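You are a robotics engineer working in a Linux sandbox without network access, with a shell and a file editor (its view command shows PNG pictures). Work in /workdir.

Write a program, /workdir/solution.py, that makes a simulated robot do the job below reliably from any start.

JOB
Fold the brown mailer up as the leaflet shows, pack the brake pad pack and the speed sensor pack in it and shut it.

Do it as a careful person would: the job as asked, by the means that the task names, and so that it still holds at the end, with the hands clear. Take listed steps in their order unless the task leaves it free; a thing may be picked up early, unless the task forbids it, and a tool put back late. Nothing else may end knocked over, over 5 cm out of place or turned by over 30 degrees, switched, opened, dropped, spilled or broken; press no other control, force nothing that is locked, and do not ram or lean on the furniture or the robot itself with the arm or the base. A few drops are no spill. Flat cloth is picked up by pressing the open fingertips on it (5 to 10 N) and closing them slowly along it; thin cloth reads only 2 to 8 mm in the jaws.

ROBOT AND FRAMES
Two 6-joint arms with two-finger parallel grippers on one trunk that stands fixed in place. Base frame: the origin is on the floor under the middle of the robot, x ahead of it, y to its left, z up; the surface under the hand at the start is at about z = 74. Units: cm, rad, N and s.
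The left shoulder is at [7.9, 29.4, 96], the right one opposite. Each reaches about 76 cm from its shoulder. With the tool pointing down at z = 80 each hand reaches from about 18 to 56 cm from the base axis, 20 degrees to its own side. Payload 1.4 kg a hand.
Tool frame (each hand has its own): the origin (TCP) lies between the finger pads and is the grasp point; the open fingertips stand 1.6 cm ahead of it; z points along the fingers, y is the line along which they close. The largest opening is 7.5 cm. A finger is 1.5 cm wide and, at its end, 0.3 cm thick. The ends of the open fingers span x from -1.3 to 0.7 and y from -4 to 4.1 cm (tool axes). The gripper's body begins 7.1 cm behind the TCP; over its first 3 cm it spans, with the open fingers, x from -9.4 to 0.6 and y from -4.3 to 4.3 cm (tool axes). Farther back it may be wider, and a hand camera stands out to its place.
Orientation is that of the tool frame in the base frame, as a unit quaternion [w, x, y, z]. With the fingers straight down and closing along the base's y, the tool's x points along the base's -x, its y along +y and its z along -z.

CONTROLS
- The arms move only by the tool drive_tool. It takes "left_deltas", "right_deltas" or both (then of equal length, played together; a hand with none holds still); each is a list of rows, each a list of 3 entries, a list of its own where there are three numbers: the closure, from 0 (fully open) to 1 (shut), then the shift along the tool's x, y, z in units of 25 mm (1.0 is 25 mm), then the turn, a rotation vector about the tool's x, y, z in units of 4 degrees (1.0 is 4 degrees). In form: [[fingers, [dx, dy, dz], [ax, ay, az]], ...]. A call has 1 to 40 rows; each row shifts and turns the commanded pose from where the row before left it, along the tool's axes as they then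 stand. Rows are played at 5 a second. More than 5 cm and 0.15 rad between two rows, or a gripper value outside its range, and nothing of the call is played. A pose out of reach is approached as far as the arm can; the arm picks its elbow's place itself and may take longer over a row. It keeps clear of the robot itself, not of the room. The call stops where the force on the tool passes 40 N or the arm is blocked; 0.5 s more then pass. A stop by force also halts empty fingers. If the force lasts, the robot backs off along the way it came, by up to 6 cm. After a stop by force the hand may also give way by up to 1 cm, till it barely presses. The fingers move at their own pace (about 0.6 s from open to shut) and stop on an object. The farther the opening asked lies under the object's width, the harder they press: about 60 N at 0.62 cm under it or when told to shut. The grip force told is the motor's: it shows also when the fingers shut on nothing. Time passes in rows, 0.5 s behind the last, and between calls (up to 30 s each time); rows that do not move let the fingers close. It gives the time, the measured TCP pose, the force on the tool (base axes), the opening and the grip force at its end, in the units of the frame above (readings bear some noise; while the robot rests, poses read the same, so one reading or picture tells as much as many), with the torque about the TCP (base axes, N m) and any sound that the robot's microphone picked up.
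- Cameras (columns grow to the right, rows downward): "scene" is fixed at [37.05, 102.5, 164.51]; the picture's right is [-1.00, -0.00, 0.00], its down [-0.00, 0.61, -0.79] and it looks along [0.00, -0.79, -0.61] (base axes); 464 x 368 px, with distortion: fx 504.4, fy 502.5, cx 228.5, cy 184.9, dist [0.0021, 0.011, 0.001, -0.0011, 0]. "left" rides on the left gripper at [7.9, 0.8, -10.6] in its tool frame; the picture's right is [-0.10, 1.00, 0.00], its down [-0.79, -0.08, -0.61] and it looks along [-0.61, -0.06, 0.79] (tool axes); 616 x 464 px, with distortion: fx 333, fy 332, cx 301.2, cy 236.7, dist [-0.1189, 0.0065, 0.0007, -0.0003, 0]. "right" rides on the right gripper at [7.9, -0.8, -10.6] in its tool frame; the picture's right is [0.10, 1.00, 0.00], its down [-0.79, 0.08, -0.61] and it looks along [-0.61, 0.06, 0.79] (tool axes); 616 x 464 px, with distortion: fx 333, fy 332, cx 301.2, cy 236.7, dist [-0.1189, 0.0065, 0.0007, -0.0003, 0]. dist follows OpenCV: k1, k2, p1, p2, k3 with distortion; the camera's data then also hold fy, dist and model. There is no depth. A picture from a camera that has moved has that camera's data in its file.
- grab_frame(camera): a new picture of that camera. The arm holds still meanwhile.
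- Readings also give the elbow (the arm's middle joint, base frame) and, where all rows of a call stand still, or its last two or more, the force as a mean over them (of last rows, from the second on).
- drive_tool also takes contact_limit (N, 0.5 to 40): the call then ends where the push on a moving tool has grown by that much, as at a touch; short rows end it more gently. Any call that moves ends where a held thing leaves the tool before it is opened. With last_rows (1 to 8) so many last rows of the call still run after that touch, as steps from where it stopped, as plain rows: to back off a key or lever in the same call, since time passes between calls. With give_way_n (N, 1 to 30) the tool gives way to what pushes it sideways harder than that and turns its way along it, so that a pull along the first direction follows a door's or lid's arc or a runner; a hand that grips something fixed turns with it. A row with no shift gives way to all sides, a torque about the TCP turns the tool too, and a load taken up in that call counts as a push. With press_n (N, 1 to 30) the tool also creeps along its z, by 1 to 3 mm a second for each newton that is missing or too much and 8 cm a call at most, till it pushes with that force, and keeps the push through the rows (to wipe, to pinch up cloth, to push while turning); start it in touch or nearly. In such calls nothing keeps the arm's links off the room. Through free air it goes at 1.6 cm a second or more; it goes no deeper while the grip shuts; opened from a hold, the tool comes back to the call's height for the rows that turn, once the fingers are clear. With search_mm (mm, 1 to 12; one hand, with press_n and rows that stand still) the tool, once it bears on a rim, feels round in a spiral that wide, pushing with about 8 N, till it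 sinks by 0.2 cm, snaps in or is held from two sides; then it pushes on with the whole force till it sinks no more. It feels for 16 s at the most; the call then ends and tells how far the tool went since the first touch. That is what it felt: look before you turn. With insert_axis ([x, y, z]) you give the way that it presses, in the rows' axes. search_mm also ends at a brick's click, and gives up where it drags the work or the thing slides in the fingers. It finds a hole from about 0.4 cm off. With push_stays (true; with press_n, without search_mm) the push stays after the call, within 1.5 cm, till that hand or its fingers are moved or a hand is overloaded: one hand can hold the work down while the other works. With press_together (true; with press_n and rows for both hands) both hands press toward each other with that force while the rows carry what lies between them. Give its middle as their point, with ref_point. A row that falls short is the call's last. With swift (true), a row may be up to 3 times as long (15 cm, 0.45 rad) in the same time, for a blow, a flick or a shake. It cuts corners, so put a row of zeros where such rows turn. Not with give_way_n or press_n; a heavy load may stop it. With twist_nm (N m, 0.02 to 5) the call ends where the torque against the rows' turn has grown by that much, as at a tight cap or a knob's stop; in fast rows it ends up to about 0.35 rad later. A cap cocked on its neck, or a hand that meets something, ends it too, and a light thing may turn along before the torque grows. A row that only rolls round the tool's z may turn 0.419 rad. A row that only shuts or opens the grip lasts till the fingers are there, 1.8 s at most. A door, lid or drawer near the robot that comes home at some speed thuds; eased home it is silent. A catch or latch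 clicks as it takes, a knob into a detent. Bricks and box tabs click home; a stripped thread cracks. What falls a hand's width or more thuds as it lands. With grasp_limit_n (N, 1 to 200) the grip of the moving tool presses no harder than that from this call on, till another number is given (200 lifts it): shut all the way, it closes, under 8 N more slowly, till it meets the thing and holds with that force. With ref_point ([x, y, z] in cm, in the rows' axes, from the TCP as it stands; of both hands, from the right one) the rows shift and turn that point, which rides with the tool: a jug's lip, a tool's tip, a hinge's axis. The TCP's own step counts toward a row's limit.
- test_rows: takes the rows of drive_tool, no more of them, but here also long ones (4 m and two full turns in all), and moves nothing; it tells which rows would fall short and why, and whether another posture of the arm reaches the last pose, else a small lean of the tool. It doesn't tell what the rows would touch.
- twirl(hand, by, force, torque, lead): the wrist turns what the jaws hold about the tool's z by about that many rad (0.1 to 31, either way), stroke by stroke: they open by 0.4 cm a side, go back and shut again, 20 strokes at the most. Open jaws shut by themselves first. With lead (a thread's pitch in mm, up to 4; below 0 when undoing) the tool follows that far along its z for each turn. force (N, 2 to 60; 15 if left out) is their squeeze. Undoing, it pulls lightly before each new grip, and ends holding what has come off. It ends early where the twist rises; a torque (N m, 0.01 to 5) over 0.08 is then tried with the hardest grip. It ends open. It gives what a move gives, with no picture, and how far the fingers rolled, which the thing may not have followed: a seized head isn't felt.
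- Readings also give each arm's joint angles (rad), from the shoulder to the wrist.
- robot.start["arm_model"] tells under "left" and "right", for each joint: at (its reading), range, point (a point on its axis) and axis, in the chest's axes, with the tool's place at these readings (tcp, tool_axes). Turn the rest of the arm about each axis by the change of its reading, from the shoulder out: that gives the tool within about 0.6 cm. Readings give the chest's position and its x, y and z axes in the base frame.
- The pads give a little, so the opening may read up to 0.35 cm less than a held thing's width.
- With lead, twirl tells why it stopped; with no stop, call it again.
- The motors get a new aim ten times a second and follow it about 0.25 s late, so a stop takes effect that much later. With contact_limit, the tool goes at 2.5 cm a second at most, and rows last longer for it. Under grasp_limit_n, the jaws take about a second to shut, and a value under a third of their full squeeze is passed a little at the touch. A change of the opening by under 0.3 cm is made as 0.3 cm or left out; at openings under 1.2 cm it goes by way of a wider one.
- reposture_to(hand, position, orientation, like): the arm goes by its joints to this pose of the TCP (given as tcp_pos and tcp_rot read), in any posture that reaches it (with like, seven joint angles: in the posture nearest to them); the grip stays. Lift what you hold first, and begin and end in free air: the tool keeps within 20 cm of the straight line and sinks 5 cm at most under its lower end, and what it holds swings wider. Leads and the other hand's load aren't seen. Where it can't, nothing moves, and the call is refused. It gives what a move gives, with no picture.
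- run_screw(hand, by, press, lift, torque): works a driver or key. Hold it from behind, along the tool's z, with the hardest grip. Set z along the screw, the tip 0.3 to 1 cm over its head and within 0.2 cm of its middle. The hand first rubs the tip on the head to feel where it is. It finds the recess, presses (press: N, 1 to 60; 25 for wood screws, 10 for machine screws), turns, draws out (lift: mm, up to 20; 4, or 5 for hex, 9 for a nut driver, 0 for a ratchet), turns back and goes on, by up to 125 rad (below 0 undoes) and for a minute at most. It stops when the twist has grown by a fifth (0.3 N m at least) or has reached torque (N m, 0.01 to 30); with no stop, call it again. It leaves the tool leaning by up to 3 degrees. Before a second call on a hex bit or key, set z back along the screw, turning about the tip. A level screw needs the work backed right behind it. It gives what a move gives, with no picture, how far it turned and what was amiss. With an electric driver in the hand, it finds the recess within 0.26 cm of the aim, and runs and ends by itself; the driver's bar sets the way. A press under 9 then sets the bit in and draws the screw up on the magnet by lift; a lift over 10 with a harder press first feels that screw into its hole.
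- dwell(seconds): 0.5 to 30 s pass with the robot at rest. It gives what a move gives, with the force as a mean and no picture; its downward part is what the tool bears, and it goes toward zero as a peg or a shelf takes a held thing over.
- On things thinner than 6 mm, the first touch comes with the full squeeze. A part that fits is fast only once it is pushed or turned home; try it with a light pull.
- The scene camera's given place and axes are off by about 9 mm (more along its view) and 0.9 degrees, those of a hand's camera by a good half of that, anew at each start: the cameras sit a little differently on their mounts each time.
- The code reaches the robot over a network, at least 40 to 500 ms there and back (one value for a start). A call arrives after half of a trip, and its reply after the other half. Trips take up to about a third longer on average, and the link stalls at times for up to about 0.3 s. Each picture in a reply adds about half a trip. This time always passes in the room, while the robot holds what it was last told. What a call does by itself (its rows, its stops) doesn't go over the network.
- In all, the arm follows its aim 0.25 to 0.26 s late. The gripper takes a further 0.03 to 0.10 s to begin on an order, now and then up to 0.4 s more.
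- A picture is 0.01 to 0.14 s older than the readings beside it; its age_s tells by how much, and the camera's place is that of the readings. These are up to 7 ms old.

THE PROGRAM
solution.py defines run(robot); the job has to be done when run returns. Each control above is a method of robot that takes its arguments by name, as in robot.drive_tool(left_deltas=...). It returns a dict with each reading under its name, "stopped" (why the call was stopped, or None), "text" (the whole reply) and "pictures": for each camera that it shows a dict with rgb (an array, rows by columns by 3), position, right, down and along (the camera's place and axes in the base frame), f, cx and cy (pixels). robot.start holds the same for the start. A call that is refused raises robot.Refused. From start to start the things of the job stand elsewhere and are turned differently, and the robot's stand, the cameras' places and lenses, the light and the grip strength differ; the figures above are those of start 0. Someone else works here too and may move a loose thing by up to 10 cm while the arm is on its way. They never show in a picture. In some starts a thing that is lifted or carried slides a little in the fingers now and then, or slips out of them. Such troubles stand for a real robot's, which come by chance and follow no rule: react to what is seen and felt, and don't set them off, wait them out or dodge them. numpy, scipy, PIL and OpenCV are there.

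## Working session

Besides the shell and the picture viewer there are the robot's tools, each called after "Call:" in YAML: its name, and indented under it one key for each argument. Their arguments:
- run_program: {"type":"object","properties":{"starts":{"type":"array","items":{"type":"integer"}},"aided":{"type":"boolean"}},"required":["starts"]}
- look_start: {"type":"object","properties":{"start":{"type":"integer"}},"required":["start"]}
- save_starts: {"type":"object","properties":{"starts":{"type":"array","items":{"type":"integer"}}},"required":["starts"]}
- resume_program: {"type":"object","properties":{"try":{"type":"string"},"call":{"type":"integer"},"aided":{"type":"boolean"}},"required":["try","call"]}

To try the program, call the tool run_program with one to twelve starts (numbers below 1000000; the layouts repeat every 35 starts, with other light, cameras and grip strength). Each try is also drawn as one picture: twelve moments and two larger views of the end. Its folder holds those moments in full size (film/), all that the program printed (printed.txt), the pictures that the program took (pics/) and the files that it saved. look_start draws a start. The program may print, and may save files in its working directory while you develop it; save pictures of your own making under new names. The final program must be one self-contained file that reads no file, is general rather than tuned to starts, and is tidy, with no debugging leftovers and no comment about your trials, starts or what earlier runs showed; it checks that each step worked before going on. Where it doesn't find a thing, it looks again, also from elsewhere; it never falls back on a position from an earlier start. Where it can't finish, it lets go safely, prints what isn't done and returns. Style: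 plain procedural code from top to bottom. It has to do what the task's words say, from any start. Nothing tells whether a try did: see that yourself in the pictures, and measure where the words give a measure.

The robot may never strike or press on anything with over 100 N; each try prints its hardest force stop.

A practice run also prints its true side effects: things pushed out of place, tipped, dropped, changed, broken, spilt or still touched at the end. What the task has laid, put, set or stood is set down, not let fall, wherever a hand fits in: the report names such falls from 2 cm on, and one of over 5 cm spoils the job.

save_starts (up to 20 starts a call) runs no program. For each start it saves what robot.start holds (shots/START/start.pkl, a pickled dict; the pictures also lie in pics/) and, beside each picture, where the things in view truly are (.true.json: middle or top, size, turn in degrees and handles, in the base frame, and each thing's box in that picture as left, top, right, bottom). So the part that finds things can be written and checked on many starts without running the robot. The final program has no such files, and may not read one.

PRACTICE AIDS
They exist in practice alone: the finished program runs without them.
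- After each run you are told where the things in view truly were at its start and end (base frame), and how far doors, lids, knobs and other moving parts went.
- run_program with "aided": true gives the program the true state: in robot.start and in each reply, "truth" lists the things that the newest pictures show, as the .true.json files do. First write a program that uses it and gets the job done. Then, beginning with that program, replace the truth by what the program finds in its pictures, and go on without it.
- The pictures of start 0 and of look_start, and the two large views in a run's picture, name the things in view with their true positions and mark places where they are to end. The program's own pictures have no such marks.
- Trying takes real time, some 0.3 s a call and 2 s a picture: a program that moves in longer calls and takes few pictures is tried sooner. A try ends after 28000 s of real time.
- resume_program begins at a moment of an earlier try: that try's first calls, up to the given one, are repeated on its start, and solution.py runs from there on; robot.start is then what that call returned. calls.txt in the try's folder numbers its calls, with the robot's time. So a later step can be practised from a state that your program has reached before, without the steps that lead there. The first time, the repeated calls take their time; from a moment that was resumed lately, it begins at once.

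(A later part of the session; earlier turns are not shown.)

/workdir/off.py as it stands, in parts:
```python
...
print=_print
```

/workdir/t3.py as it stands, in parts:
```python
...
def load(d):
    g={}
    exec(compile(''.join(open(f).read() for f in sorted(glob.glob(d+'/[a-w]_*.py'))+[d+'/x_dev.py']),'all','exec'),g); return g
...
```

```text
truly, at the start (base frame, cm): brown mailer middle [29.2, 34.9, 74.1], turned 25.0 degrees; brown mailer inside top [29.0, 35.3, 74.3], turned 25.0 degrees; speed sensor pack middle [57.5, 17.6, 74.8], turned 101.0 degrees; brown mailer front wall middle [32.8, 27.2, 74.1], turned to 0.0 degrees (shut 90.0, open 0.0); brown mailer left front ear middle [22.4, 22.4, 74.1], turned to -0.0 degrees (shut 90.0, open 0.0); brown mailer left outer wall middle [18.1, 29.6, 74.1], turned to -0.0 degrees (shut 90.0, open 0.0); brown mailer left wall top middle [15.2, 28.2, 74.1], turned to 0.0 degrees (shut 90.0, open 0.0); brown mailer back wall middle [25.5, 42.6, 74.1], turned to -0.0 degrees (shut 90.0, open 0.0); brown mailer left back ear middle [15.2, 37.6, 74.1], turned to 0.0 degrees (shut 90.0, open 0.0); brown mailer left inner wall middle [12.3, 26.9, 74.1], turned to 0.0 degrees (shut 90.0, open 0.0); brown mailer right front ear middle [43.2, 32.2, 74.1], turned to -0.0 degrees (shut 90.0, open 0.0); brown mailer right outer wall middle [40.2, 40.2, 74.1], turned to -0.0 degrees (shut 90.0, open 0.0); brown mailer right back ear middle [35.9, 47.4, 74.1], turned to 0.0 degrees (shut 90.0, open 0.0); brown mailer right wall top middle [43.2, 41.5, 74.1], turned to 0.0 degrees (shut 90.0, open 0.0); brown mailer lid middle [21.9, 50.2, 74.1], turned to -0.0 degrees (shut 90.0, open 0.0); brown mailer left lid wing middle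 [12.5, 45.8, 74.1], turned to 0.0 degrees (shut 90.0, open 0.0)
truly, at the end (base frame, cm): brown mailer left wall top middle [40.8, 34.0, 80.0], turned to 81.9 degrees (shut 90.0, open 0.0); brown mailer left lid wing middle [40.3, 33.2, 77.6], turned to 93.9 degrees (shut 90.0, open 0.0); brown mailer left inner wall middle [40.6, 33.7, 77.2], turned to 97.4 degrees (shut 90.0, open 0.0); brown mailer left outer wall middle [40.9, 34.3, 77.1], turned to 89.6 degrees (shut 90.0, open 0.0); brown mailer lid middle [36.2, 26.2, 79.7], turned to 91.3 degrees (shut 90.0, open 0.0); brown mailer front wall middle [31.3, 29.2, 77.0], turned to 89.5 degrees (shut 90.0, open 0.0); brown mailer back wall middle [41.0, 23.4, 77.1], turned to 91.0 degrees (shut 90.0, open 0.0); brown mailer right wall top middle [31.6, 18.5, 80.0], turned to 82.4 degrees (shut 90.0, open 0.0); brown mailer right inner wall middle [31.8, 18.8, 77.2], turned to 96.9 degrees (shut 90.0, open 0.0); brown mailer right outer wall middle [31.4, 18.2, 77.1], turned to 89.6 degrees (shut 90.0, open 0.0); leaflet middle [57.9, 57.7, 87.3], turned -52.0 degrees
truly, parts that move: brown mailer front wall turns from 90 (shut) to 0 (open) degrees: 0 at the start, -11.9 to 149 on the way, 89.5 at the end; brown mailer left front ear turns from 90 (shut) to 0 (open) degrees: -0 at the start, -29.8 to 163.7 on the way, 89.5 at the end; brown mailer left outer wall turns from 90 (shut) to 0 (open) degrees: -0 at the start, -1.3 to 90.5 on the way, 89.6 at the end; brown mailer left wall top turns from 90 (shut) to 0 (open) degrees: 0 at the start, 0 to 99.5 on the way, 81.9 at the end; brown mailer back wall turns from 90 (shut) to 0 (open) degrees: -0 at the start, -0 to 135.8 on the way, 91 at the end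; brown mailer left back ear turns from 90 (shut) to 0 (open) degrees: 0 at the start, -0.8 to 156.2 on the way, 89.5 at the end; brown mailer left inner wall turns from 90 (shut) to 0 (open) degrees: 0 at the start, 0 to 111.2 on the way, 97.4 at the end; brown mailer right front ear turns from 90 (shut) to 0 (open) degrees: -0 at the start, -29.8 to 170 on the way, 89.5 at the end
set the speed sensor pack aside: the left hand was held up
fold the back ear: the hands need more room for this
fold the front ear: the hands need more room for this
fold the back ear: the hands need more room for this
raise a side wall: the hands need more room for this
lock a side wall: the hands need more room for this
crease the tuck: the hands need more room for this
fold a wing: the hands need more room for this

start 2022: the program ran to its end; ended at 1501 s after 812 calls; force stops 0; side effects: none; picture: runs/174_start2022/film.png
truly, at the start (base frame, cm): brown mailer middle [45.6, -26.8, 74.1], turned 140.0 degrees; brake pad pack middle [52.7, -5.6, 74.8], turned -168.0 degrees; brown mailer inside top [45.4, -27.2, 74.3], turned 140.0 degrees; speed sensor pack middle [14.5, -46.7, 74.8], turned -48.0 degrees; brown mailer tuck flap middle [29.5, -45.9, 74.1], turned to -0.0 degrees (shut 90.0, open 0.0); leaflet middle [51.6, -60.0, 87.3], turned -149.0 degrees; brown mailer lid middle [34.7, -39.8, 74.1], turned to -0.0 degrees (shut 90.0, open 0.0); brown mailer left lid wing middle [42.5, -46.5, 74.1], turned to 0.0 degrees (shut 90.0, open 0.0); brown mailer right lid wing middle [26.7, -33.1, 74.1], turned to 0.0 degrees (shut 90.0, open 0.0); brown mailer back wall middle [40.1, -33.4, 74.1], turned to -0.0 degrees (shut 90.0, open 0.0); brown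 mailer left back ear middle [48.9, -40.7, 74.1], turned to 0.0 degrees (shut 90.0, open 0.0)
truly, at the end (base frame, cm): brown mailer right wall top middle [43.3, -16.1, 80.0], turned to 82.8 degrees (shut 90.0, open 0.0); brown mailer right outer wall middle [43.3, -16.4, 77.1], turned to 89.6 degrees (shut 90.0, open 0.0); brown mailer right lid wing middle [43.4, -15.2, 77.8], turned to 93.2 degrees (shut 90.0, open 0.0); brown mailer right inner wall middle [43.4, -15.7, 77.2], turned to 96.4 degrees (shut 90.0, open 0.0); brown mailer lid middle [43.9, -7.1, 79.9], turned to 89.6 degrees (shut 90.0, open 0.0); brown mailer left wall top middle [44.4, 1.9, 80.0], turned to 81.8 degrees (shut 90.0, open 0.0); brown mailer tuck flap middle [38.5, -6.8, 77.3], turned to 90.0 degrees (shut 90.0, open 0.0); brown mailer front wall middle [38.2, -6.8, 77.0], turned to 89.4 degrees (shut 90.0, open 0.0); brown mailer left outer wall middle [44.4, 2.2, 77.1], turned to 89.6 degrees (shut 90.0, open 0.0); brown mailer left lid wing middle [44.3, 1.1, 77.8], turned to 89.2 degrees (shut 90.0, open 0.0); brown mailer left inner wall middle [44.3, 1.5, 77.2], turned to 97.4 degrees (shut 90.0, open 0.0); brown mailer back wall middle [49.4, -7.4, 77.1], turned to 90.9 degrees (shut 90.0, open 0.0); leaflet middle [51.6, -60.0, 87.3], turned -149.0 degrees
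truly, parts that move: brown mailer tuck flap turns from 90 (shut) to 0 (open) degrees: -0 at the start, -0 to 137.6 on the way, 90 at the end; brown mailer lid turns from 90 (shut) to 0 (open) degrees: -0 at the start, -2.8 to 91.5 on the way, 89.6 at the end; brown mailer left lid wing turns from 90 (shut) to 0 (open) degrees: 0 at the start, 0 to 159.4 on the way, 89.2 at the end; brown mailer right lid wing turns from 90 (shut) to 0 (open) degrees: 0 at the start, 0 to 165 on the way, 93.2 at the end; brown mailer back wall turns from 90 (shut) to 0 (open) degrees: -0 at the start, -0 to 134.8 on the way, 90.9 at the end; brown mailer left back ear turns from 90 (shut) to 0 (open) degrees: 0 at the start, -0.2 to 158 on the way, 89.5 at the end; brown mailer right back ear turns from 90 (shut) to 0 (open) degrees: 0 at the start, -0.2 to 152.5 on the way, 89.5 at the end; brown mailer left outer wall turns from 90 (shut) to 0 (open) degrees: -0 at the start, -0.5 to 90.5 on the way, 89.6 at the end

start 2023: the program ran to its end; ended at 1295 s after 713 calls; force stops 0; side effects: none; picture: runs/174_start2023/film.png
truly, at the start (base frame, cm): brown mailer middle [47.7, 6.5, 74.1], turned 33.0 degrees; brake pad pack middle [58.0, 29.0, 74.8], turned 179.0 degrees; brown mailer inside top [47.5, 6.9, 74.3], turned 33.0 degrees; speed sensor pack middle [44.7, -31.2, 74.8], turned 38.0 degrees; brown mailer left inner wall middle [32.0, -3.6, 74.1], turned to 0.0 degrees (shut 90.0, open 0.0); brown mailer left wall top middle [34.7, -1.9, 74.1], turned to 0.0 degrees (shut 90.0, open 0.0); brown mailer left outer wall middle [37.4, -0.1, 74.1], turned to -0.0 degrees (shut 90.0, open 0.0); brown mailer left front ear middle [42.6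, -6.8, 74.1], turned to -0.0 degrees (shut 90.0, open 0.0); brown mailer left back ear middle [33.5, 7.4, 74.1], turned to 0.0 degrees (shut 90.0, open 0.0); brown mailer tuck flap middle [34.1, 27.5, 74.1], turned to -0.0 degrees (shut 90.0, open 0.0); brown mailer left lid wing middle [29.8, 15.2, 74.1], turned to 0.0 degrees (shut 90.0, open 0.0); brown mailer front wall middle [52.3, -0.6, 74.1], turned to 0.0 degrees (shut 90.0, open 0.0); brown mailer back wall middle [43.1, 13.7, 74.1], turned to -0.0 degrees (shut 90.0, open 0.0); brown mailer lid middle [38.5, 20.8, 74.1], turned to -0.0 degrees (shut 90.0, open 0.0); brown mailer right lid wing middle [47.1, 26.4, 74.1], turned to 0.0 degrees (shut 90.0, open 0.0)
truly, at the end (base frame, cm): brown mailer left wall top middle [38.8, 9.2, 80.0], turned to 82.5 degrees (shut 90.0, open 0.0); brown mailer right wall top middle [38.0, -8.8, 80.0], turned to 82.4 degrees (shut 90.0, open 0.0); brown mailer right outer wall middle [37.9, -9.2, 77.1], turned to 89.6 degrees (shut 90.0, open 0.0); brown mailer left outer wall middle [38.8, 9.5, 77.1], turned to 89.6 degrees (shut 90.0, open 0.0); brown mailer left inner wall middle [38.8, 8.8, 77.2], turned to 96.7 degrees (shut 90.0, open 0.0); brown mailer left lid wing middle [38.8, 8.3, 77.6], turned to 91.8 degrees (shut 90.0, open 0.0); brown mailer right lid wing middle [38.0, -7.9, 77.6], turned to 93.1 degrees (shut 90.0, open 0.0); brown mailer lid middle [38.4, 0.2, 79.7], turned to 91.2 degrees (shut 90.0, open 0.0); brown mailer front wall middle [32.7, 0.4, 77.0], turned to 89.4 degrees (shut 90.0, open 0.0); brown mailer back wall middle [44.0, -0.1, 77.1], turned to 91.0 degrees (shut 90.0, open 0.0)
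truly, parts that move: brown mailer left inner wall turns from 90 (shut) to 0 (open) degrees: 0 at the start, 0 to 108.6 on the way, 96.7 at the end; brown mailer left wall top turns from 90 (shut) to 0 (open) degrees: 0 at the start, 0 to 99.6 on the way, 82.5 at the end; brown mailer left outer wall turns from 90 (shut) to 0 (open) degrees: -0 at the start, -0.7 to 90.5 on the way, 89.6 at the end; brown mailer left front ear turns from 90 (shut) to 0 (open) degrees: -0 at the start, -12.1 to 166.1 on the way, 89.5 at the end; brown mailer left back ear turns from 90 (shut) to 0 (open) degrees: 0 at the start, -0.8 to 158.4 on the way, 89.5 at the end; brown mailer tuck flap turns from 90 (shut) to 0 (open) degrees: -0 at the start, -0 to 144.9 on the way, 88.4 at the end; brown mailer left lid wing turns from 90 (shut) to 0 (open) degrees: 0 at the start, 0 to 163.1 on the way, 91.8 at the end; brown mailer front wall turns from 90 (shut) to 0 (open) degrees: 0 at the start, -9.3 to 142.1 on the way, 89.4 at the end
set the brake pad pack aside: the fingers did not close on the pack
```

View /workdir/runs/174_start2017/film.png

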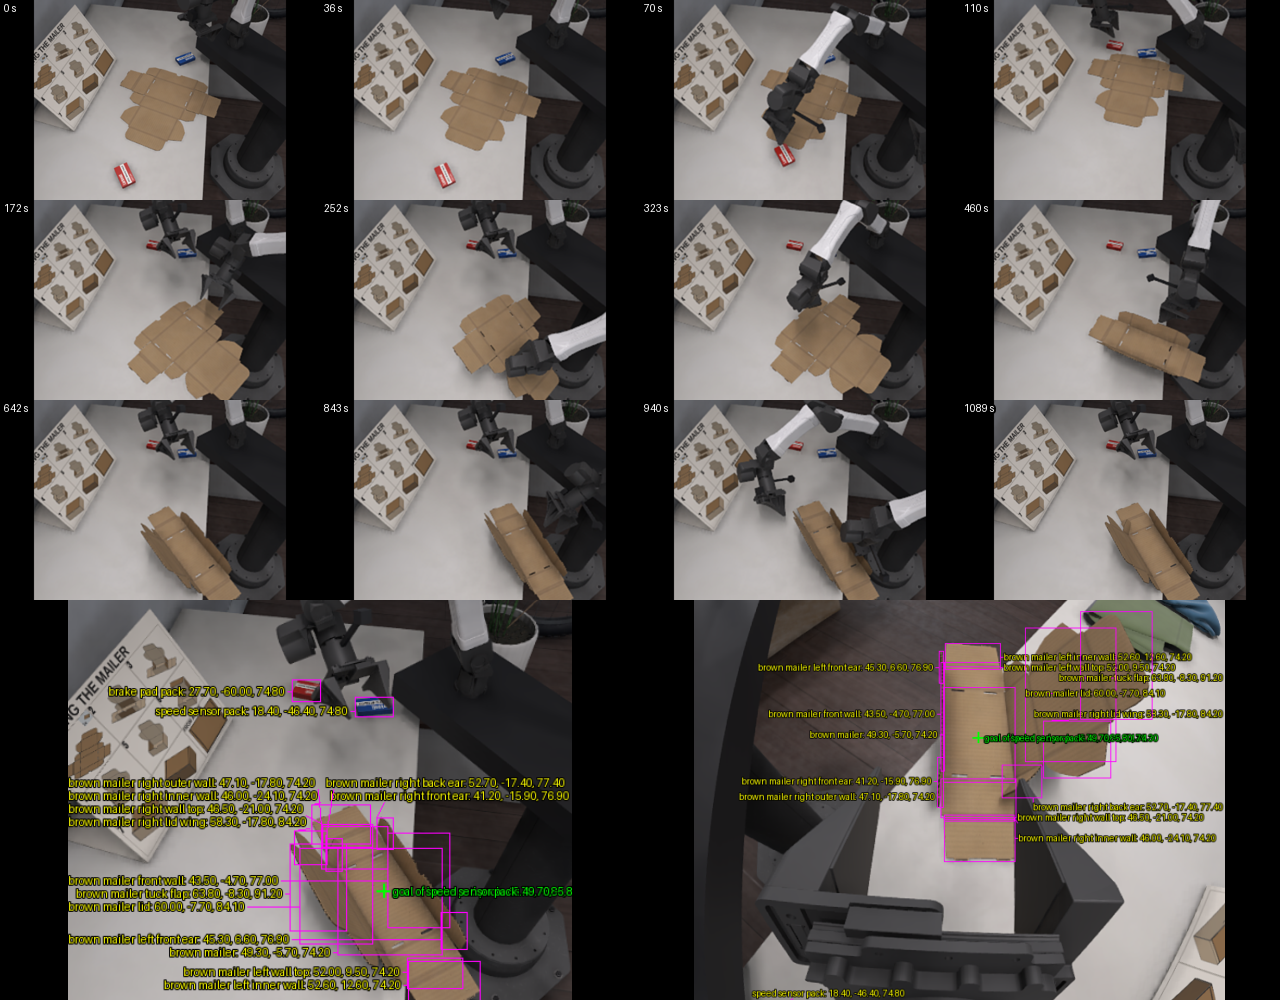

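```bash
cd /workdir; head -3 runs/174_start2017/calls.txt; sed -n 330,523p runs/174_start2017/calls.txt | cut -c1-60 | awk 'NR%12==0'; ls runs/174_start2017/pics/*.png | awk -F/ '{print $4}' | tail -75 | tr '\n' ' '; for d in runs/1[2-7]*_start22 runs/1[2-7]*_start57 runs/1[2-7]*_start1037; do echo $d; grep -E "places|home" $d/log.txt 2>/dev/null | grep -v MARK | head -4; done
```

```text
1 1.3 s drive_tool
2 2.1 s drive_tool
3 2.9 s drive_tool
341 668.8 s drive_tool
353 679.5 s drive_tool
365 704.1 s drive_tool
377 722.6 s drive_tool
389 745.8 s drive_tool
401 774.9 s drive_tool
413 797.7 s drive_tool
425 834.0 s grab_frame
437 883.6 s drive_tool
449 906.2 s drive_tool
461 930.0 s drive_tool
473 961.8 s drive_tool
485 1003.0 s drive_tool
497 1028.0 s drive_tool
509 1054.1 s drive_tool
521 1089.1 s drive_tool
197_right.png 216_right.png 238_left.png 239_right.png 242_left.png 243_right.png 259_left.png 260_right.png 264_left.png 265_right.png 279_left.png 280_right.png 283_left.png 284_right.png 289_left.png 316_left.png 317_right.png 319_left.png 320_right.png 328_left.png 351_left.png 352_right.png 354_left.png 355_right.png 370_left.png 371_right.png 373_left.png 374_right.png 379_left.png 411_left.png 412_right.png 413_left.png 414_right.png 417_left.png 418_right.png 427_left.png 428_right.png 430_left.png 431_right.png 441_right.png 450_left.png 451_right.png 453_left.png 454_right.png 464_right.png 468_right.png 473_left.png 477_left.png 479_left.png 483_right.png 485_right.png 488_right.png 492_left.png 493_right.png 503_left.png 504_right.png 506_left.png 507_right.png 517_right.png 521_right.png 526_left.png 528_left.png 530_left.png 536_right.png 538_right.png 540_right.png 543_left.png 544_right.png 556_left.png 557_right.png 560_left.png 561_right.png 566_right.png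 575_left.png 576_right.png runs/132_start22
runs/134_start22
t23 places [ 50.  -14.   15.9] [ 47.   -9.  -95.4]
runs/136_start22
t23 places [ 50.  -14.   15.9] [ 47.   -9.  -95.4]
runs/159_start57
t36 places [ 50.  -14.   15.9] [ 48.   -7.  -94.2]
t589 home [  48.    -7.  -102.2] 0.7177589961460659
t1073 home [ 48.   -7.  -80.2] 1.0
t1731 home [ 46.  -10.  -92.2] 0.961068414513185
runs/1[2-7]*_start1037
```

```bash
cd /workdir; cat runs/174_start2017/pics/441_right.json | head -c 900; echo; sed -n 385,523p runs/174_start2017/calls.txt | awk '{printf "%s:%d%s ", $1,$2,($4=="grab_frame"?"G":($4=="dwell"?"W":""))}'; python3 - <<'E'
import cv2,numpy as np
d='/workdir/runs/174_start2017/pics/'
n='411_left 414_right 418_right 428_right 431_right 441_right 451_right 453_left 454_right 493_right 504_right 506_left 507_right 517_right 521_right 544_right 556_left 560_left 561_right 566_right'.split()
t=[]
for k in n:
    im=cv2.resize(cv2.imread(d+k+'.png'),(308,232)); cv2.putText(im,k,(4,18),0,.6,(0,255,255),2); t.append(im)
cv2.imwrite('/workdir/v/a.png',np.vstack([np.hstack(t[i:i+5]) for i in range(0,20,5)]))
E
```

```text
{"position": [46.9, -35.89, 82.37], "right": [-0.4318, 0.6306, 0.6449], "down": [0.512, -0.4173, 0.7508], "along": [0.7426, 0.6545, -0.1426], "f": 333.0, "cx": 301.2, "cy": 236.7, "fy": 332.0, "dist": [-0.1189, 0.0065, 0.0007, -0.0003, 0], "model": "radial", "age_s": 0.041}
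385:741G 386:743 387:744 388:745 389:745 390:746 391:748 392:750 393:756 394:756G 395:758 396:759 397:761 398:762 399:764 400:766 401:774 402:781 403:781G 404:781G 405:791 406:791G 407:791G 408:792 409:793 410:794 411:795 412:796 413:797 414:799 415:805 416:805G 417:813 418:816 419:821 420:822G 421:824 422:825 423:827 424:833 425:834G 426:842 427:846 428:846G 429:854 430:854G 431:859 432:868 433:871 434:871G 435:874 436:874G 437:883 438:885 439:885G 440:889 441:898 442:898G 443:898G 444:900 445:900 446:901 447:903 448:905 449:906 450:907 451:909 452:916 453:916G 454:916G 455:925 456:925G 457:925G 458:927 459:928 460:929 461:930 462:930 463:932 464:934 465:940 466:940G 467:947 468:951 469:956 470:956G 471:958 472:960 473:961 474:968 475:968G 476:971 477:971G 478:977 479:978G 480:986 481:987 482:996 483:999 484:999G 485:1003 486:1003G 487:1009 488:1009G 489:1013 490:1022 491:1022G 492:1023G 493:1024 494:1025 495:1026 496:1027 497:1028 498:1029 499:1031 500:1032 501:1033 502:1035 503:1042 504:1042G 505:1043G 506:1052 507:1052G 508:1052G 509:1054 510:1055 511:1057 512:1064 513:1064G 514:1065 515:1067 516:1068 517:1070 518:1072 519:1073 520:1082 521:1089 522:1089G 523:1089G 
```

View /workdir/v/a.png

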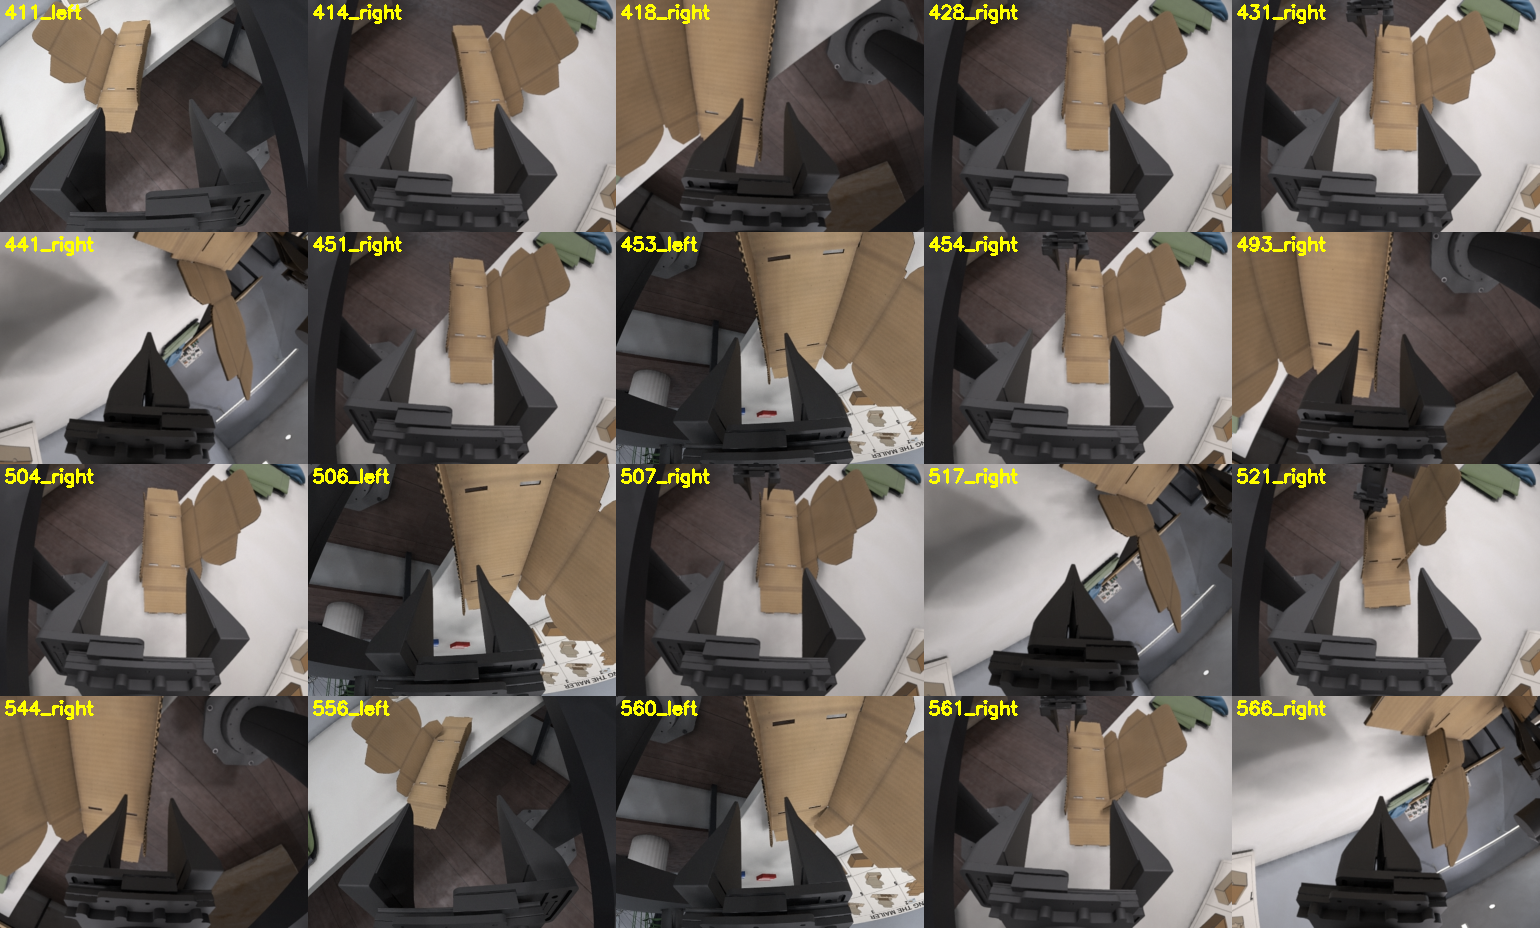

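```bash
cd /workdir; cat off.py | head -40; cat > t.py <<'E'
import glob,re,pickle,numpy as np
rows=[]
for d in sorted(glob.glob('runs/159_*')+glob.glob('runs/16[36]_*')+glob.glob('runs/17[12]_*')):
    what=''
    for l in open(d+'/log.txt'):
        m=re.search(r'MARK (.*) call',l)
        if m: what=m[1]
        m=re.search(r'obs(\d+) (\w+) ([\d.]+) (LOST)?',l)
        if m and len(m[2])==1:
            o=pickle.load(open(d+'/obs_%04d.pkl'%int(m[1]),'rb')); p=o['raws'][0]['picture']
            e=re.search(r'err\[(.*?)\]',l)
            rows.append((d[5:],what,int(m[1]),float(m[3]),bool(m[4]),p['along'][2],e and e[1]))
pickle.dump(rows,open('v/single.pkl','wb'))
import collections
by=collections.defaultdict(list)
for r in rows: by[r[1]].append(r)
for k,v in by.items():
    s=np.array([r[3] for r in v]); z=np.array([r[5] for r in v]); print(k,len(v),'lost',sum(r[4] for r in v),'share',np.percentile(s,[0,10,50]).round(2),'along z',np.percentile(z,[50,90,100]).round(2))
for r in rows:
    if r[3]<.72 or r[5]>-.3: print(r)
E
python3 t.py | cut -c1-170 | head -70
```

```text
import glob
exec(compile(''.join(open(f).read() for f in sorted(glob.glob('/workdir/src/[a-w]_*.py'))+['/workdir/src/x_dev.py']),'all','exec'))
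def play(aims,**o):
    for h,s in aims.items():
        a=S[h]; a['aim'],a['asked']=s[-1]; a['opening']=a['asked']; a['q']=S[h].get('last',a['aim']); a['lag']=np.zeros(6)
    S['reply']['t']+=.2*max(len(s) for s in aims.values())+.7
    return True
_af=against_friction
def against_friction(hand,route):
    S[hand]['last']=route[-1][0]; return _af(hand,route)
def settle(*a,**k): pass
def wait(s): pass
def mark(*a): pass
def look(hand): return {'hand':hand}
def developed(v): return v
def track(*a,**k): return True
def sight_pack(*a,**k): return {'miss':9}
def note_pack(name,views):
    S['packs'][name]=dict(S['true'][name]); return True
_cp=carry_pack
def carry_pack(name,plan,half,goal,height):
    for h in HANDS: S[h]['squeeze']=50
    _cp(name,plan,half,goal,height)
    S['true'][name].update(at=to_room([goal[0],goal[1],goal[3]]),yaw=goal[2]+S['box'][2]); say('carried',name[:5],S['true'][name]['at'])
_pp=draw_nearer
def draw_nearer(name):
    p=S['true'][name]; _pp(name); h='left' if p['at'][1]>0 else 'right'; t=np.array([36,22*SIDE[h],TABLE])-p['at']; p['at']=p['at']+t*min(1,11/np.linalg.norm(t)); say('pulled',name[:5],p['at'])
_go=go
def go(plan,way):
    _go(plan,way)
    if way and way[-1]['opening']<1.1 and way[-1]['opening']>.8: S['clicks']=1
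def layout(n):
    import json
    class R: start=pickle.load(open('/workdir/shots/%d/start.pkl'%n,'rb'))
    set_up(R); S['reply']=dict(S['reply']); S['robot']=Fake(); T={}
    for f in glob.glob('/workdir/shots/%d/pics/*.true.json'%n):
        d=json.load(open(f))
        for t in (d if isinstance(d,list) else d.get('things',[])): T[t['name']]=t
    S['true']={k:dict(at=np.r_[T[k]['centre'][:2],TABLE],yaw=T[k]['yaw'],size=PACKS[k]) for k in PACKS}
    S['packs']=copy.deepcopy(S['true']); S['box']=np.r_[T['brown mailer']['centre'][:2],T['brown mailer']['yaw']]
lay_out 104 lost 0 share [0.66 0.72 0.8 ] along z [-0.36 -0.14 -0.08]
bring the box home 214 lost 3 share [0.39 0.73 0.86] along z [-0.59 -0.02  0.55]
fold_front_and_back 78 lost 0 share [0.84 0.88 0.9 ] along z [-0.61 -0.14 -0.12]
fold the back ear 176 lost 0 share [0.71 0.8  0.88] along z [-0.91 -0.69 -0.14]
fold the front ear 70 lost 0 share [0.79 0.82 0.9 ] along z [-0.81 -0.13 -0.09]
fold_ears 100 lost 0 share [0.79 0.86 0.91] along z [-0.71 -0.4  -0.25]
raise a side wall 126 lost 0 share [0.67 0.82 0.9 ] along z [-0.42 -0.05  0.  ]
lock a side wall 34 lost 0 share [0.72 0.74 0.79] along z [-0.05 -0.01  0.05]
pack_both 40 lost 0 share [0.73 0.84 0.9 ] along z [-0.99  0.12  0.17]
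fold the tuck 43 lost 0 share [0.75 0.77 0.88] along z [-0.95  0.46  0.54]
fold a wing 39 lost 0 share [0.78 0.86 0.9 ] along z [-0.95 -0.93  0.51]
shut the lid 121 lost 1 share [0.58 0.77 0.88] along z [-0.89 -0.87 -0.72]
stand the front wall up 8 lost 0 share [0.82 0.83 0.86] along z [-0.64 -0.57 -0.44]
raise the front and back walls 2 lost 0 share [0.66 0.68 0.77] along z [-0.2  -0.08 -0.05]
('159_start47', 'lay_out', 131, 0.8, False, np.float64(-0.1477), '-0.3  0.3  0.7')
('159_start47', 'fold_front_and_back', 239, 0.89, False, np.float64(-0.2436), '-0.4  0.4 -0.1')
('159_start47', 'fold the front ear', 263, 0.92, False, np.float64(-0.1263), '-0.5 -0.1  0. ')
('159_start47', 'raise a side wall', 323, 0.82, False, np.float64(-0.0788), '-0.2  0.3 -0.6')
('159_start47', 'lock a side wall', 379, 0.74, False, np.float64(-0.0527), ' 0.3  0.  -0.2')
('159_start49', 'lay_out', 140, 0.81, False, np.float64(-0.1924), ' 0.1  0.1 -1. ')
('159_start49', 'fold_front_and_back', 239, 0.91, False, np.float64(-0.2884), ' 0.4  0.3 -0.1')
('159_start49', 'fold the front ear', 263, 0.91, False, np.float64(-0.1612), ' 0.4 -0.   0.1')
('159_start49', 'raise a side wall', 325, 0.86, False, np.float64(-0.0972), ' 0.7 -0.  -0.2')
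('159_start49', 'lock a side wall', 380, 0.85, False, np.float64(-0.2235), ' 0.3  0.  -0.8')
('159_start49', 'lock a side wall', 427, 0.8, False, np.float64(-0.0559), ' 0.8  0.1 -0.5')
('159_start50', 'lay_out', 147, 0.71, False, np.float64(-0.7486), ' 0.2 -0.2 -0.2')
('159_start50', 'lay_out', 165, 0.83, False, np.float64(-0.1809), ' 0.1 -0.2  0.7')
('159_start50', 'fold_front_and_back', 260, 0.9, False, np.float64(-0.1524), ' 0.2 -0.3 -0.1')
('159_start50', 'fold the front ear', 285, 0.81, False, np.float64(-0.1903), ' 0.2 -0.4 -0.4')
('159_start50', 'raise a side wall', 352, 0.9, False, np.float64(-0.0678), ' 0.3 -0.3 -0.4')
('159_start50', 'bring the box home', 432, 0.82, False, np.float64(-0.1082), ' 0.7 -0.5 -0.4')
('159_start50', 'fold the tuck', 604, 0.87, False, np.float64(0.4589), ' 0.  -0.2 -1. ')
('159_start51', 'lay_out', 124, 0.83, False, np.float64(-0.1106), '-0.8  0.2  0.8')
('159_start51', 'lay_out', 145, 0.66, False, np.float64(-0.0937), '-0.6  0.1 -0.1')
('159_start51', 'fold_front_and_back', 248, 0.9, False, np.float64(-0.2855), '-0.8  0.6  0.4')
('159_start51', 'fold the front ear', 272, 0.93, False, np.float64(-0.206), '-0.5  0.1  0.5')
('159_start51', 'raise a side wall', 335, 0.84, False, np.float64(-0.0593), '-0.8  0.4  0.3')
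('159_start51', 'lock a side wall', 394, 0.75, False, np.float64(0.0482), '-0.8  0.2 -0.1')
('159_start52', 'lay_out', 110, 0.69, False, np.float64(-0.7586), ' 0.5 -0.5 -0.8')
('159_start52', 'lay_out', 128, 0.84, False, np.float64(-0.1608), ' 0.5 -0.5  0.6')
('159_start52', 'bring the box home', 194, 0.71, False, np.float64(-0.639), ' 0.5 -0.7 -1. ')
('159_start52', 'fold_front_and_back', 224, 0.89, False, np.float64(-0.1417), ' 0.5 -0.4 -0.6')
('159_start52', 'fold the front ear', 249, 0.88, False, np.float64(-0.1778), ' 0.4 -0.7 -0.6')
('159_start52', 'raise a side wall', 318, 0.83, False, np.float64(-0.077), ' 0.8 -0.4 -0.6')
('159_start52', 'lock a side wall', 383, 0.76, False, np.float64(-0.0777), ' 1.  -0.5 -0.9')
('159_start53', 'lay_out', 114, 0.87, False, np.float64(-0.1367), '-0.2  0.   1. ')
('159_start53', 'fold_front_and_back', 220, 0.91, False, np.float64(-0.2395), '-0.4  0.1 -0.2')
('159_start53', 'fold the front ear', 242, 0.9, False, np.float64(-0.1174), '-0.4 -0.4 -0.4')
('159_start53', 'raise a side wall', 305, 0.81, False, np.float64(-0.029), '-0.4 -0.3 -0.8')
('159_start53', 'lock a side wall', 366, 0.78, False, np.float64(-0.0252), ' 0.2 -0.2 -1. ')
('159_start54', 'lay_out', 150, 0.75, False, np.float64(-0.2067), '-0.3  0.2  1.4')
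('159_start54', 'fold_front_and_back', 246, 0.92, False, np.float64(-0.1851), '-0.5  0.4  0.4')
('159_start54', 'fold the front ear', 269, 0.91, False, np.float64(-0.0896), '-0.5  0.1  0.6')
('159_start54', 'raise a side wall', 330, 0.82, False, np.float64(-0.1362), '-0.3  0.4  0.4')
('159_start54', 'lock a side wall', 388, 0.74, False, np.float64(-0.008), '-0.1  0.2 -0. ')
('159_start54', 'pack_both', 530, 0.73, False, np.float64(0.1194), '-0.3  0.   1.3')
('159_start55', 'lay_out', 134, 0.86, False, np.float64(-0.1536), '-0.7  0.  -0.5')
('159_start55', 'fold_front_and_back', 242, 0.92, False, np.float64(-0.1489), '-0.7  0.3  0. ')
('159_start55', 'fold the front ear', 267, 0.92, False, np.float64(-0.1463), '-0.7  0.1  0.2')
('159_start55', 'raise a side wall', 329, 0.85, False, np.float64(-0.061), '-0.1  0.1 -0.3')
('159_start55', 'lock a side wall', 392, 0.81, False, np.float64(-0.0442), '-0.4 -0.1  0.3')
('159_start56', 'lay_out', 152, 0.72, False, np.float64(-0.1723), ' 0.3  0.3 -0.6')
('159_start56', 'fold_front_and_back', 256, 0.88, False, np.float64(-0.2619), '0.3 0.6 0.2')
('159_start56', 'fold the front ear', 281, 0.91, False, np.float64(-0.128), '0.2 0.1 0.4')
('159_start56', 'raise a side wall', 345, 0.78, False, np.float64(-0.0677), ' 0.3  0.3 -0.3')
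('159_start56', 'lock a side wall', 411, 0.74, False, np.float64(-0.0396), ' 0.5  0.4 -0.5')
('159_start57', 'lay_out', 144, 0.75, False, np.float64(-0.1436), '0.3 0.3 1.2')
('159_start57', 'bring the box home', 287, 0.64, False, np.float64(-0.1408), '-0.7  0.1 -1.1')
('159_start57', 'bring the box home', 291, 0.49, True, np.float64(-0.9088), ' 2.9 -3.6 -3.5')
('159_start57', 'bring the box home', 340, 0.68, False, np.float64(-0.1373), '-0.7 -0.  -1.3')
```

```bash
cd /workdir; awk '/MARK fold_front_and_back/,/MARK fold_ears/' runs/159_start57/log.txt | cut -c1-190 | head -50; python3 - <<'E'
import pickle
for r in pickle.load(open('/workdir/v/single.pkl','rb')):
    if r[3]<.66: print(r)
E
grep -c LOST runs/159_*/log.txt runs/16[36]_*/log.txt runs/17[12]_*/log.txt | grep -v ":0"; grep -h "obs.*LOST" runs/159_*/log.txt runs/16[36]_*/log.txt runs/17[12]_*/log.txt | cut -c1-160
```

```text
t589 MARK fold_front_and_back call 260
t589 home [  48.    -7.  -102.2] 0.7177589961460659
t589 ! fold the back ear: the hands need more room for this
t589  obs262 lr 0.92  [ 48.   -7.4 -95.6] err[-0.3  0.2  0.6] be+=1/1 
t589 MARK fold the back ear call 262
t589 plan right 1.00 [0. 0. 0.] tilt90 az90 
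t602  obs265 lr 0.88  [ 48.1  -7.4 -95.3] err[-0.2  0.2  0.9]  
t626  obs279 lr 0.93  [  47.9   -7.  -102.7] err[-0.3  0.2  0.7]  
t626 MARK bring the box home call 279
t626 plan right 0.71 [0. 0. 0.] tilt55 az140 | [-6.  0.  0.] tilt90 az70
t636  obs282 lr 0.93  [  47.7   -6.9 -102.9] err[-0.4  0.2  0.4]  
t649  obs287 r 0.64  [  47.2   -6.9 -103.7] err[-0.7  0.1 -1.1] front=88/93 back=66/63 
t665  obs291 r 0.49 LOST [  47.2   -6.9 -103.7] err[ 2.9 -3.6 -3.5] front=88/115 be+=90/-6 base=0/-14 
t736  obs311 lllrrr 0.93  [  44.7   -3.  -102.9] err[-0.2  0.2  0.3] front=85/86 back=66/65 be+=-4/-6 
t736 MARK fold the back ear call 311
t736 plan right 1.00 [0. 0. 0.] tilt90 az90 
t746  obs314 lr 0.84  [  44.7   -3.1 -102.5] err[-0.2  0.1  0.7]  
t771  obs329 lr 0.94  [  48.    -6.7 -101.8] err[-0.4  0.1  0.5]  
t771 MARK bring the box home call 329
t771 plan right 0.49 [0. 0. 0.] tilt55 az140 | [-6.  0.  0.] tilt90 az70
t781  obs332 lr 0.92  [  47.9   -6.6 -102.1] err[-0.4  0.1  0.2]  
t797  obs340 r 0.68  [  47.3   -6.7 -102.7] err[-0.7 -0.  -1.3] front=88/93 back=69/65 
t814  obs344 r 0.41 LOST [  47.3   -6.7 -102.7] err[ 2.3 -1.9 -3. ] front=88/109 be+=90/42 base=0/-8 
t886  obs364 lllrrr 0.94  [  45.3   -5.  -100.5] err[-0.2  0.1  0.2] front=85/86 back=65/64 be+=42/42 inner+=4/-0 
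t886 MARK fold the back ear call 364
t886 plan right 1.00 [0. 0. 0.] tilt90 az90 
t896  obs367 lr 0.84  [  45.2   -4.9 -100.4] err[-0.4  0.2  0.3]  
t916  obs378 lr 0.91  [  47.9   -7.  -101.5] err[-0.4  0.2  0.5]  
t916 MARK bring the box home call 378
t916 plan right 0.99 [0. 0. 0.] tilt55 az150 | [-6.  0.  0.] tilt90 az70
t927  obs381 lr 0.92  [  47.8   -7.  -101.7] err[-0.5  0.2  0.3]  
t944  obs390 r 0.66  [  47.3   -6.8 -102.4] err[-0.6  0.2 -1.6] front=88/92 
t960  obs394 r 0.64  [  47.2   -6.9 -101. ] err[-0.5  0.  -0. ] front=89/94 back=57/52 be+=94/84 
t960 MARK fold the back ear call 394
t960 plan right 1.00 [0. 0. 0.] tilt45 az180 | [-6.  0.  0.] tilt90 az70
t966  obs396 r 0.76  [ 46.8  -6.7 -99.8] err[-0.9  0.3  1.5] front=90/94 back=57/52 be+=93/84 
t980  obs400 r 0.71  [ 47.1  -5.4 -99.4] err[-1.   0.2  0.6] front=90/94 back=57/54 fe+=74/70 be+=94/84 outer+=0/-6 
t994  obs405 lr 0.93  [ 47.2  -5.4 -98.5] err[-0.6  0.1  0.4] fe+=39/40 
t994 MARK fold the front ear call 405
t994 plan right 1.00 [0. 0. 0.] tilt90 az90 
t1004  obs408 lr 0.87  [ 47.3  -5.4 -98.2] err[-0.4  0.1  0.7]  
t1026  obs420 lr 0.92  [  47.8   -6.7 -101.6] err[-0.4  0.1  0.6]  
t1026 MARK bring the box home call 420
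t1026 plan right 1.00 [0. 0. 0.] tilt35 az-170 | [-6.  0.  0.] tilt90 az70
t1037  obs423 lr 0.93  [  47.7   -6.7 -101.8] err[-0.6  0.1  0.4]  
t1046  obs428 r 0.68  [  47.5   -6.7 -100.4] err[-0.6  0.1  1. ] front=89/92 
t1060  obs432 r 0.68  [  47.1   -6.6 -101. ] err[-0.9  0.2  0.4] fe+=125/124 be+=88/84 
t1060 MARK fold the front ear call 432
t1073 home [ 48.   -7.  -80.2] 1.0
t1073 ! fold the back ear: the hands need more room for this
('159_start57', 'bring the box home', 287, 0.64, False, np.float64(-0.1408), '-0.7  0.1 -1.1')
('159_start57', 'bring the box home', 291, 0.49, True, np.float64(-0.9088), ' 2.9 -3.6 -3.5')
('159_start57', 'bring the box home', 344, 0.41, True, np.float64(-0.9105), ' 2.3 -1.9 -3. ')
('159_start57', 'bring the box home', 394, 0.64, False, np.float64(-0.9087), '-0.5  0.  -0. ')
('159_start57', 'shut the lid', 972, 0.58, True, np.float64(-0.8873), '-0.4  0.2  0.3')
('163_start188', 'bring the box home', 432, 0.64, False, np.float64(-0.7117), '-0.4 -1.5 -0.6')
('166_start69', 'shut the lid', 724, 0.62, False, np.float64(-0.8832), '-0.  -0.   0.3')
('171_start74', 'bring the box home', 484, 0.39, True, np.float64(-0.1268), '-1.1 -0.4 -2.7')
('172_start201', 'bring the box home', 522, 0.65, False, np.float64(-0.126), '-0.2 -0.3 -0.9')
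runs/159_start50/log.txt:1
runs/159_start52/log.txt:1
runs/159_start57/log.txt:3
runs/163_start118/log.txt:1
runs/163_start131/log.txt:2
runs/163_start173/log.txt:2
runs/163_start188/log.txt:4
runs/163_start62/log.txt:2
runs/163_start63/log.txt:1
runs/166_start118/log.txt:2
runs/166_start166/log.txt:1
runs/166_start64/log.txt:1
runs/166_start69/log.txt:1
runs/166_start71/log.txt:2
runs/171_start74/log.txt:2
runs/171_start77/log.txt:1
runs/171_start80/log.txt:2
runs/172_start201/log.txt:2
runs/172_start84/log.txt:1
runs/172_start85/log.txt:1
t665  obs291 r 0.49 LOST [  47.2   -6.9 -103.7] err[ 2.9 -3.6 -3.5] front=88/115 be+=90/-6 base=0/-14 
t814  obs344 r 0.41 LOST [  47.3   -6.7 -102.7] err[ 2.3 -1.9 -3. ] front=88/109 be+=90/42 base=0/-8 
t2176  obs972 r 0.58 LOST [ 45.3  -9.5 -91.9] err[-0.4  0.2  0.3]  
t1200  obs482 lr 0.01 LOST [  45.5   21.8 -109.5] err[ 36.   35.9 -87.3] fe+=100/89 inner+=2/76 top+=1/4 be+=101/88 back=79/71 outer-=45/50 base=0/52 cpu3
t1254  obs497 lllrrr 0.01 LOST [  45.5   21.8 -109.5] err[ 35.7  35.5 -88. ] fe+=100/89 inner+=2/75 top+=1/4 be+=101/88 back=79/71 outer-=45/50 base=0/46 cpu40
t1354  obs520 lllllrrrrr 0.00 LOST [  45.5   21.8 -109.5] err[ 35.7  35.5 -87.9] fe+=100/89 inner+=2/75 top+=1/4 be+=101/88 back=79/71 outer-=45/50 base=0/46 cp
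t284  obs147 lr 0.11 LOST [42.1 -5.3 25.7] err[-12.6  -1.9   6.5] front=68/44 back=66/42 base=0/41 cpu2
t1169  obs484 r 0.39 LOST [ 43.9  -6.3 -93.7] err[-1.1 -0.4 -2.7] inner+=104/60 top-=2/5 top+=76/53 fe+=94/89 outer+=87/51 
```

```bash
cd /workdir && cmp solution.py old/final_173.py && wc solution.py && python3 chk.py 174 && ls runs | tail -30
```

```text
  2325  15712 116569 solution.py
172_start82
172_start84
172_start85
172_start86
172_start87
172_start88
173_start2000
173_start2001
173_start2002
173_start2003
173_start2004
173_start2005
173_start2006
173_start2007
173_start2008
173_start2009
173_start2010
173_start2011
174_start2012
174_start2013
174_start2014
174_start2015
174_start2016
174_start2017
174_start2018
174_start2019
174_start2020
174_start2021
174_start2022
174_start2023
```

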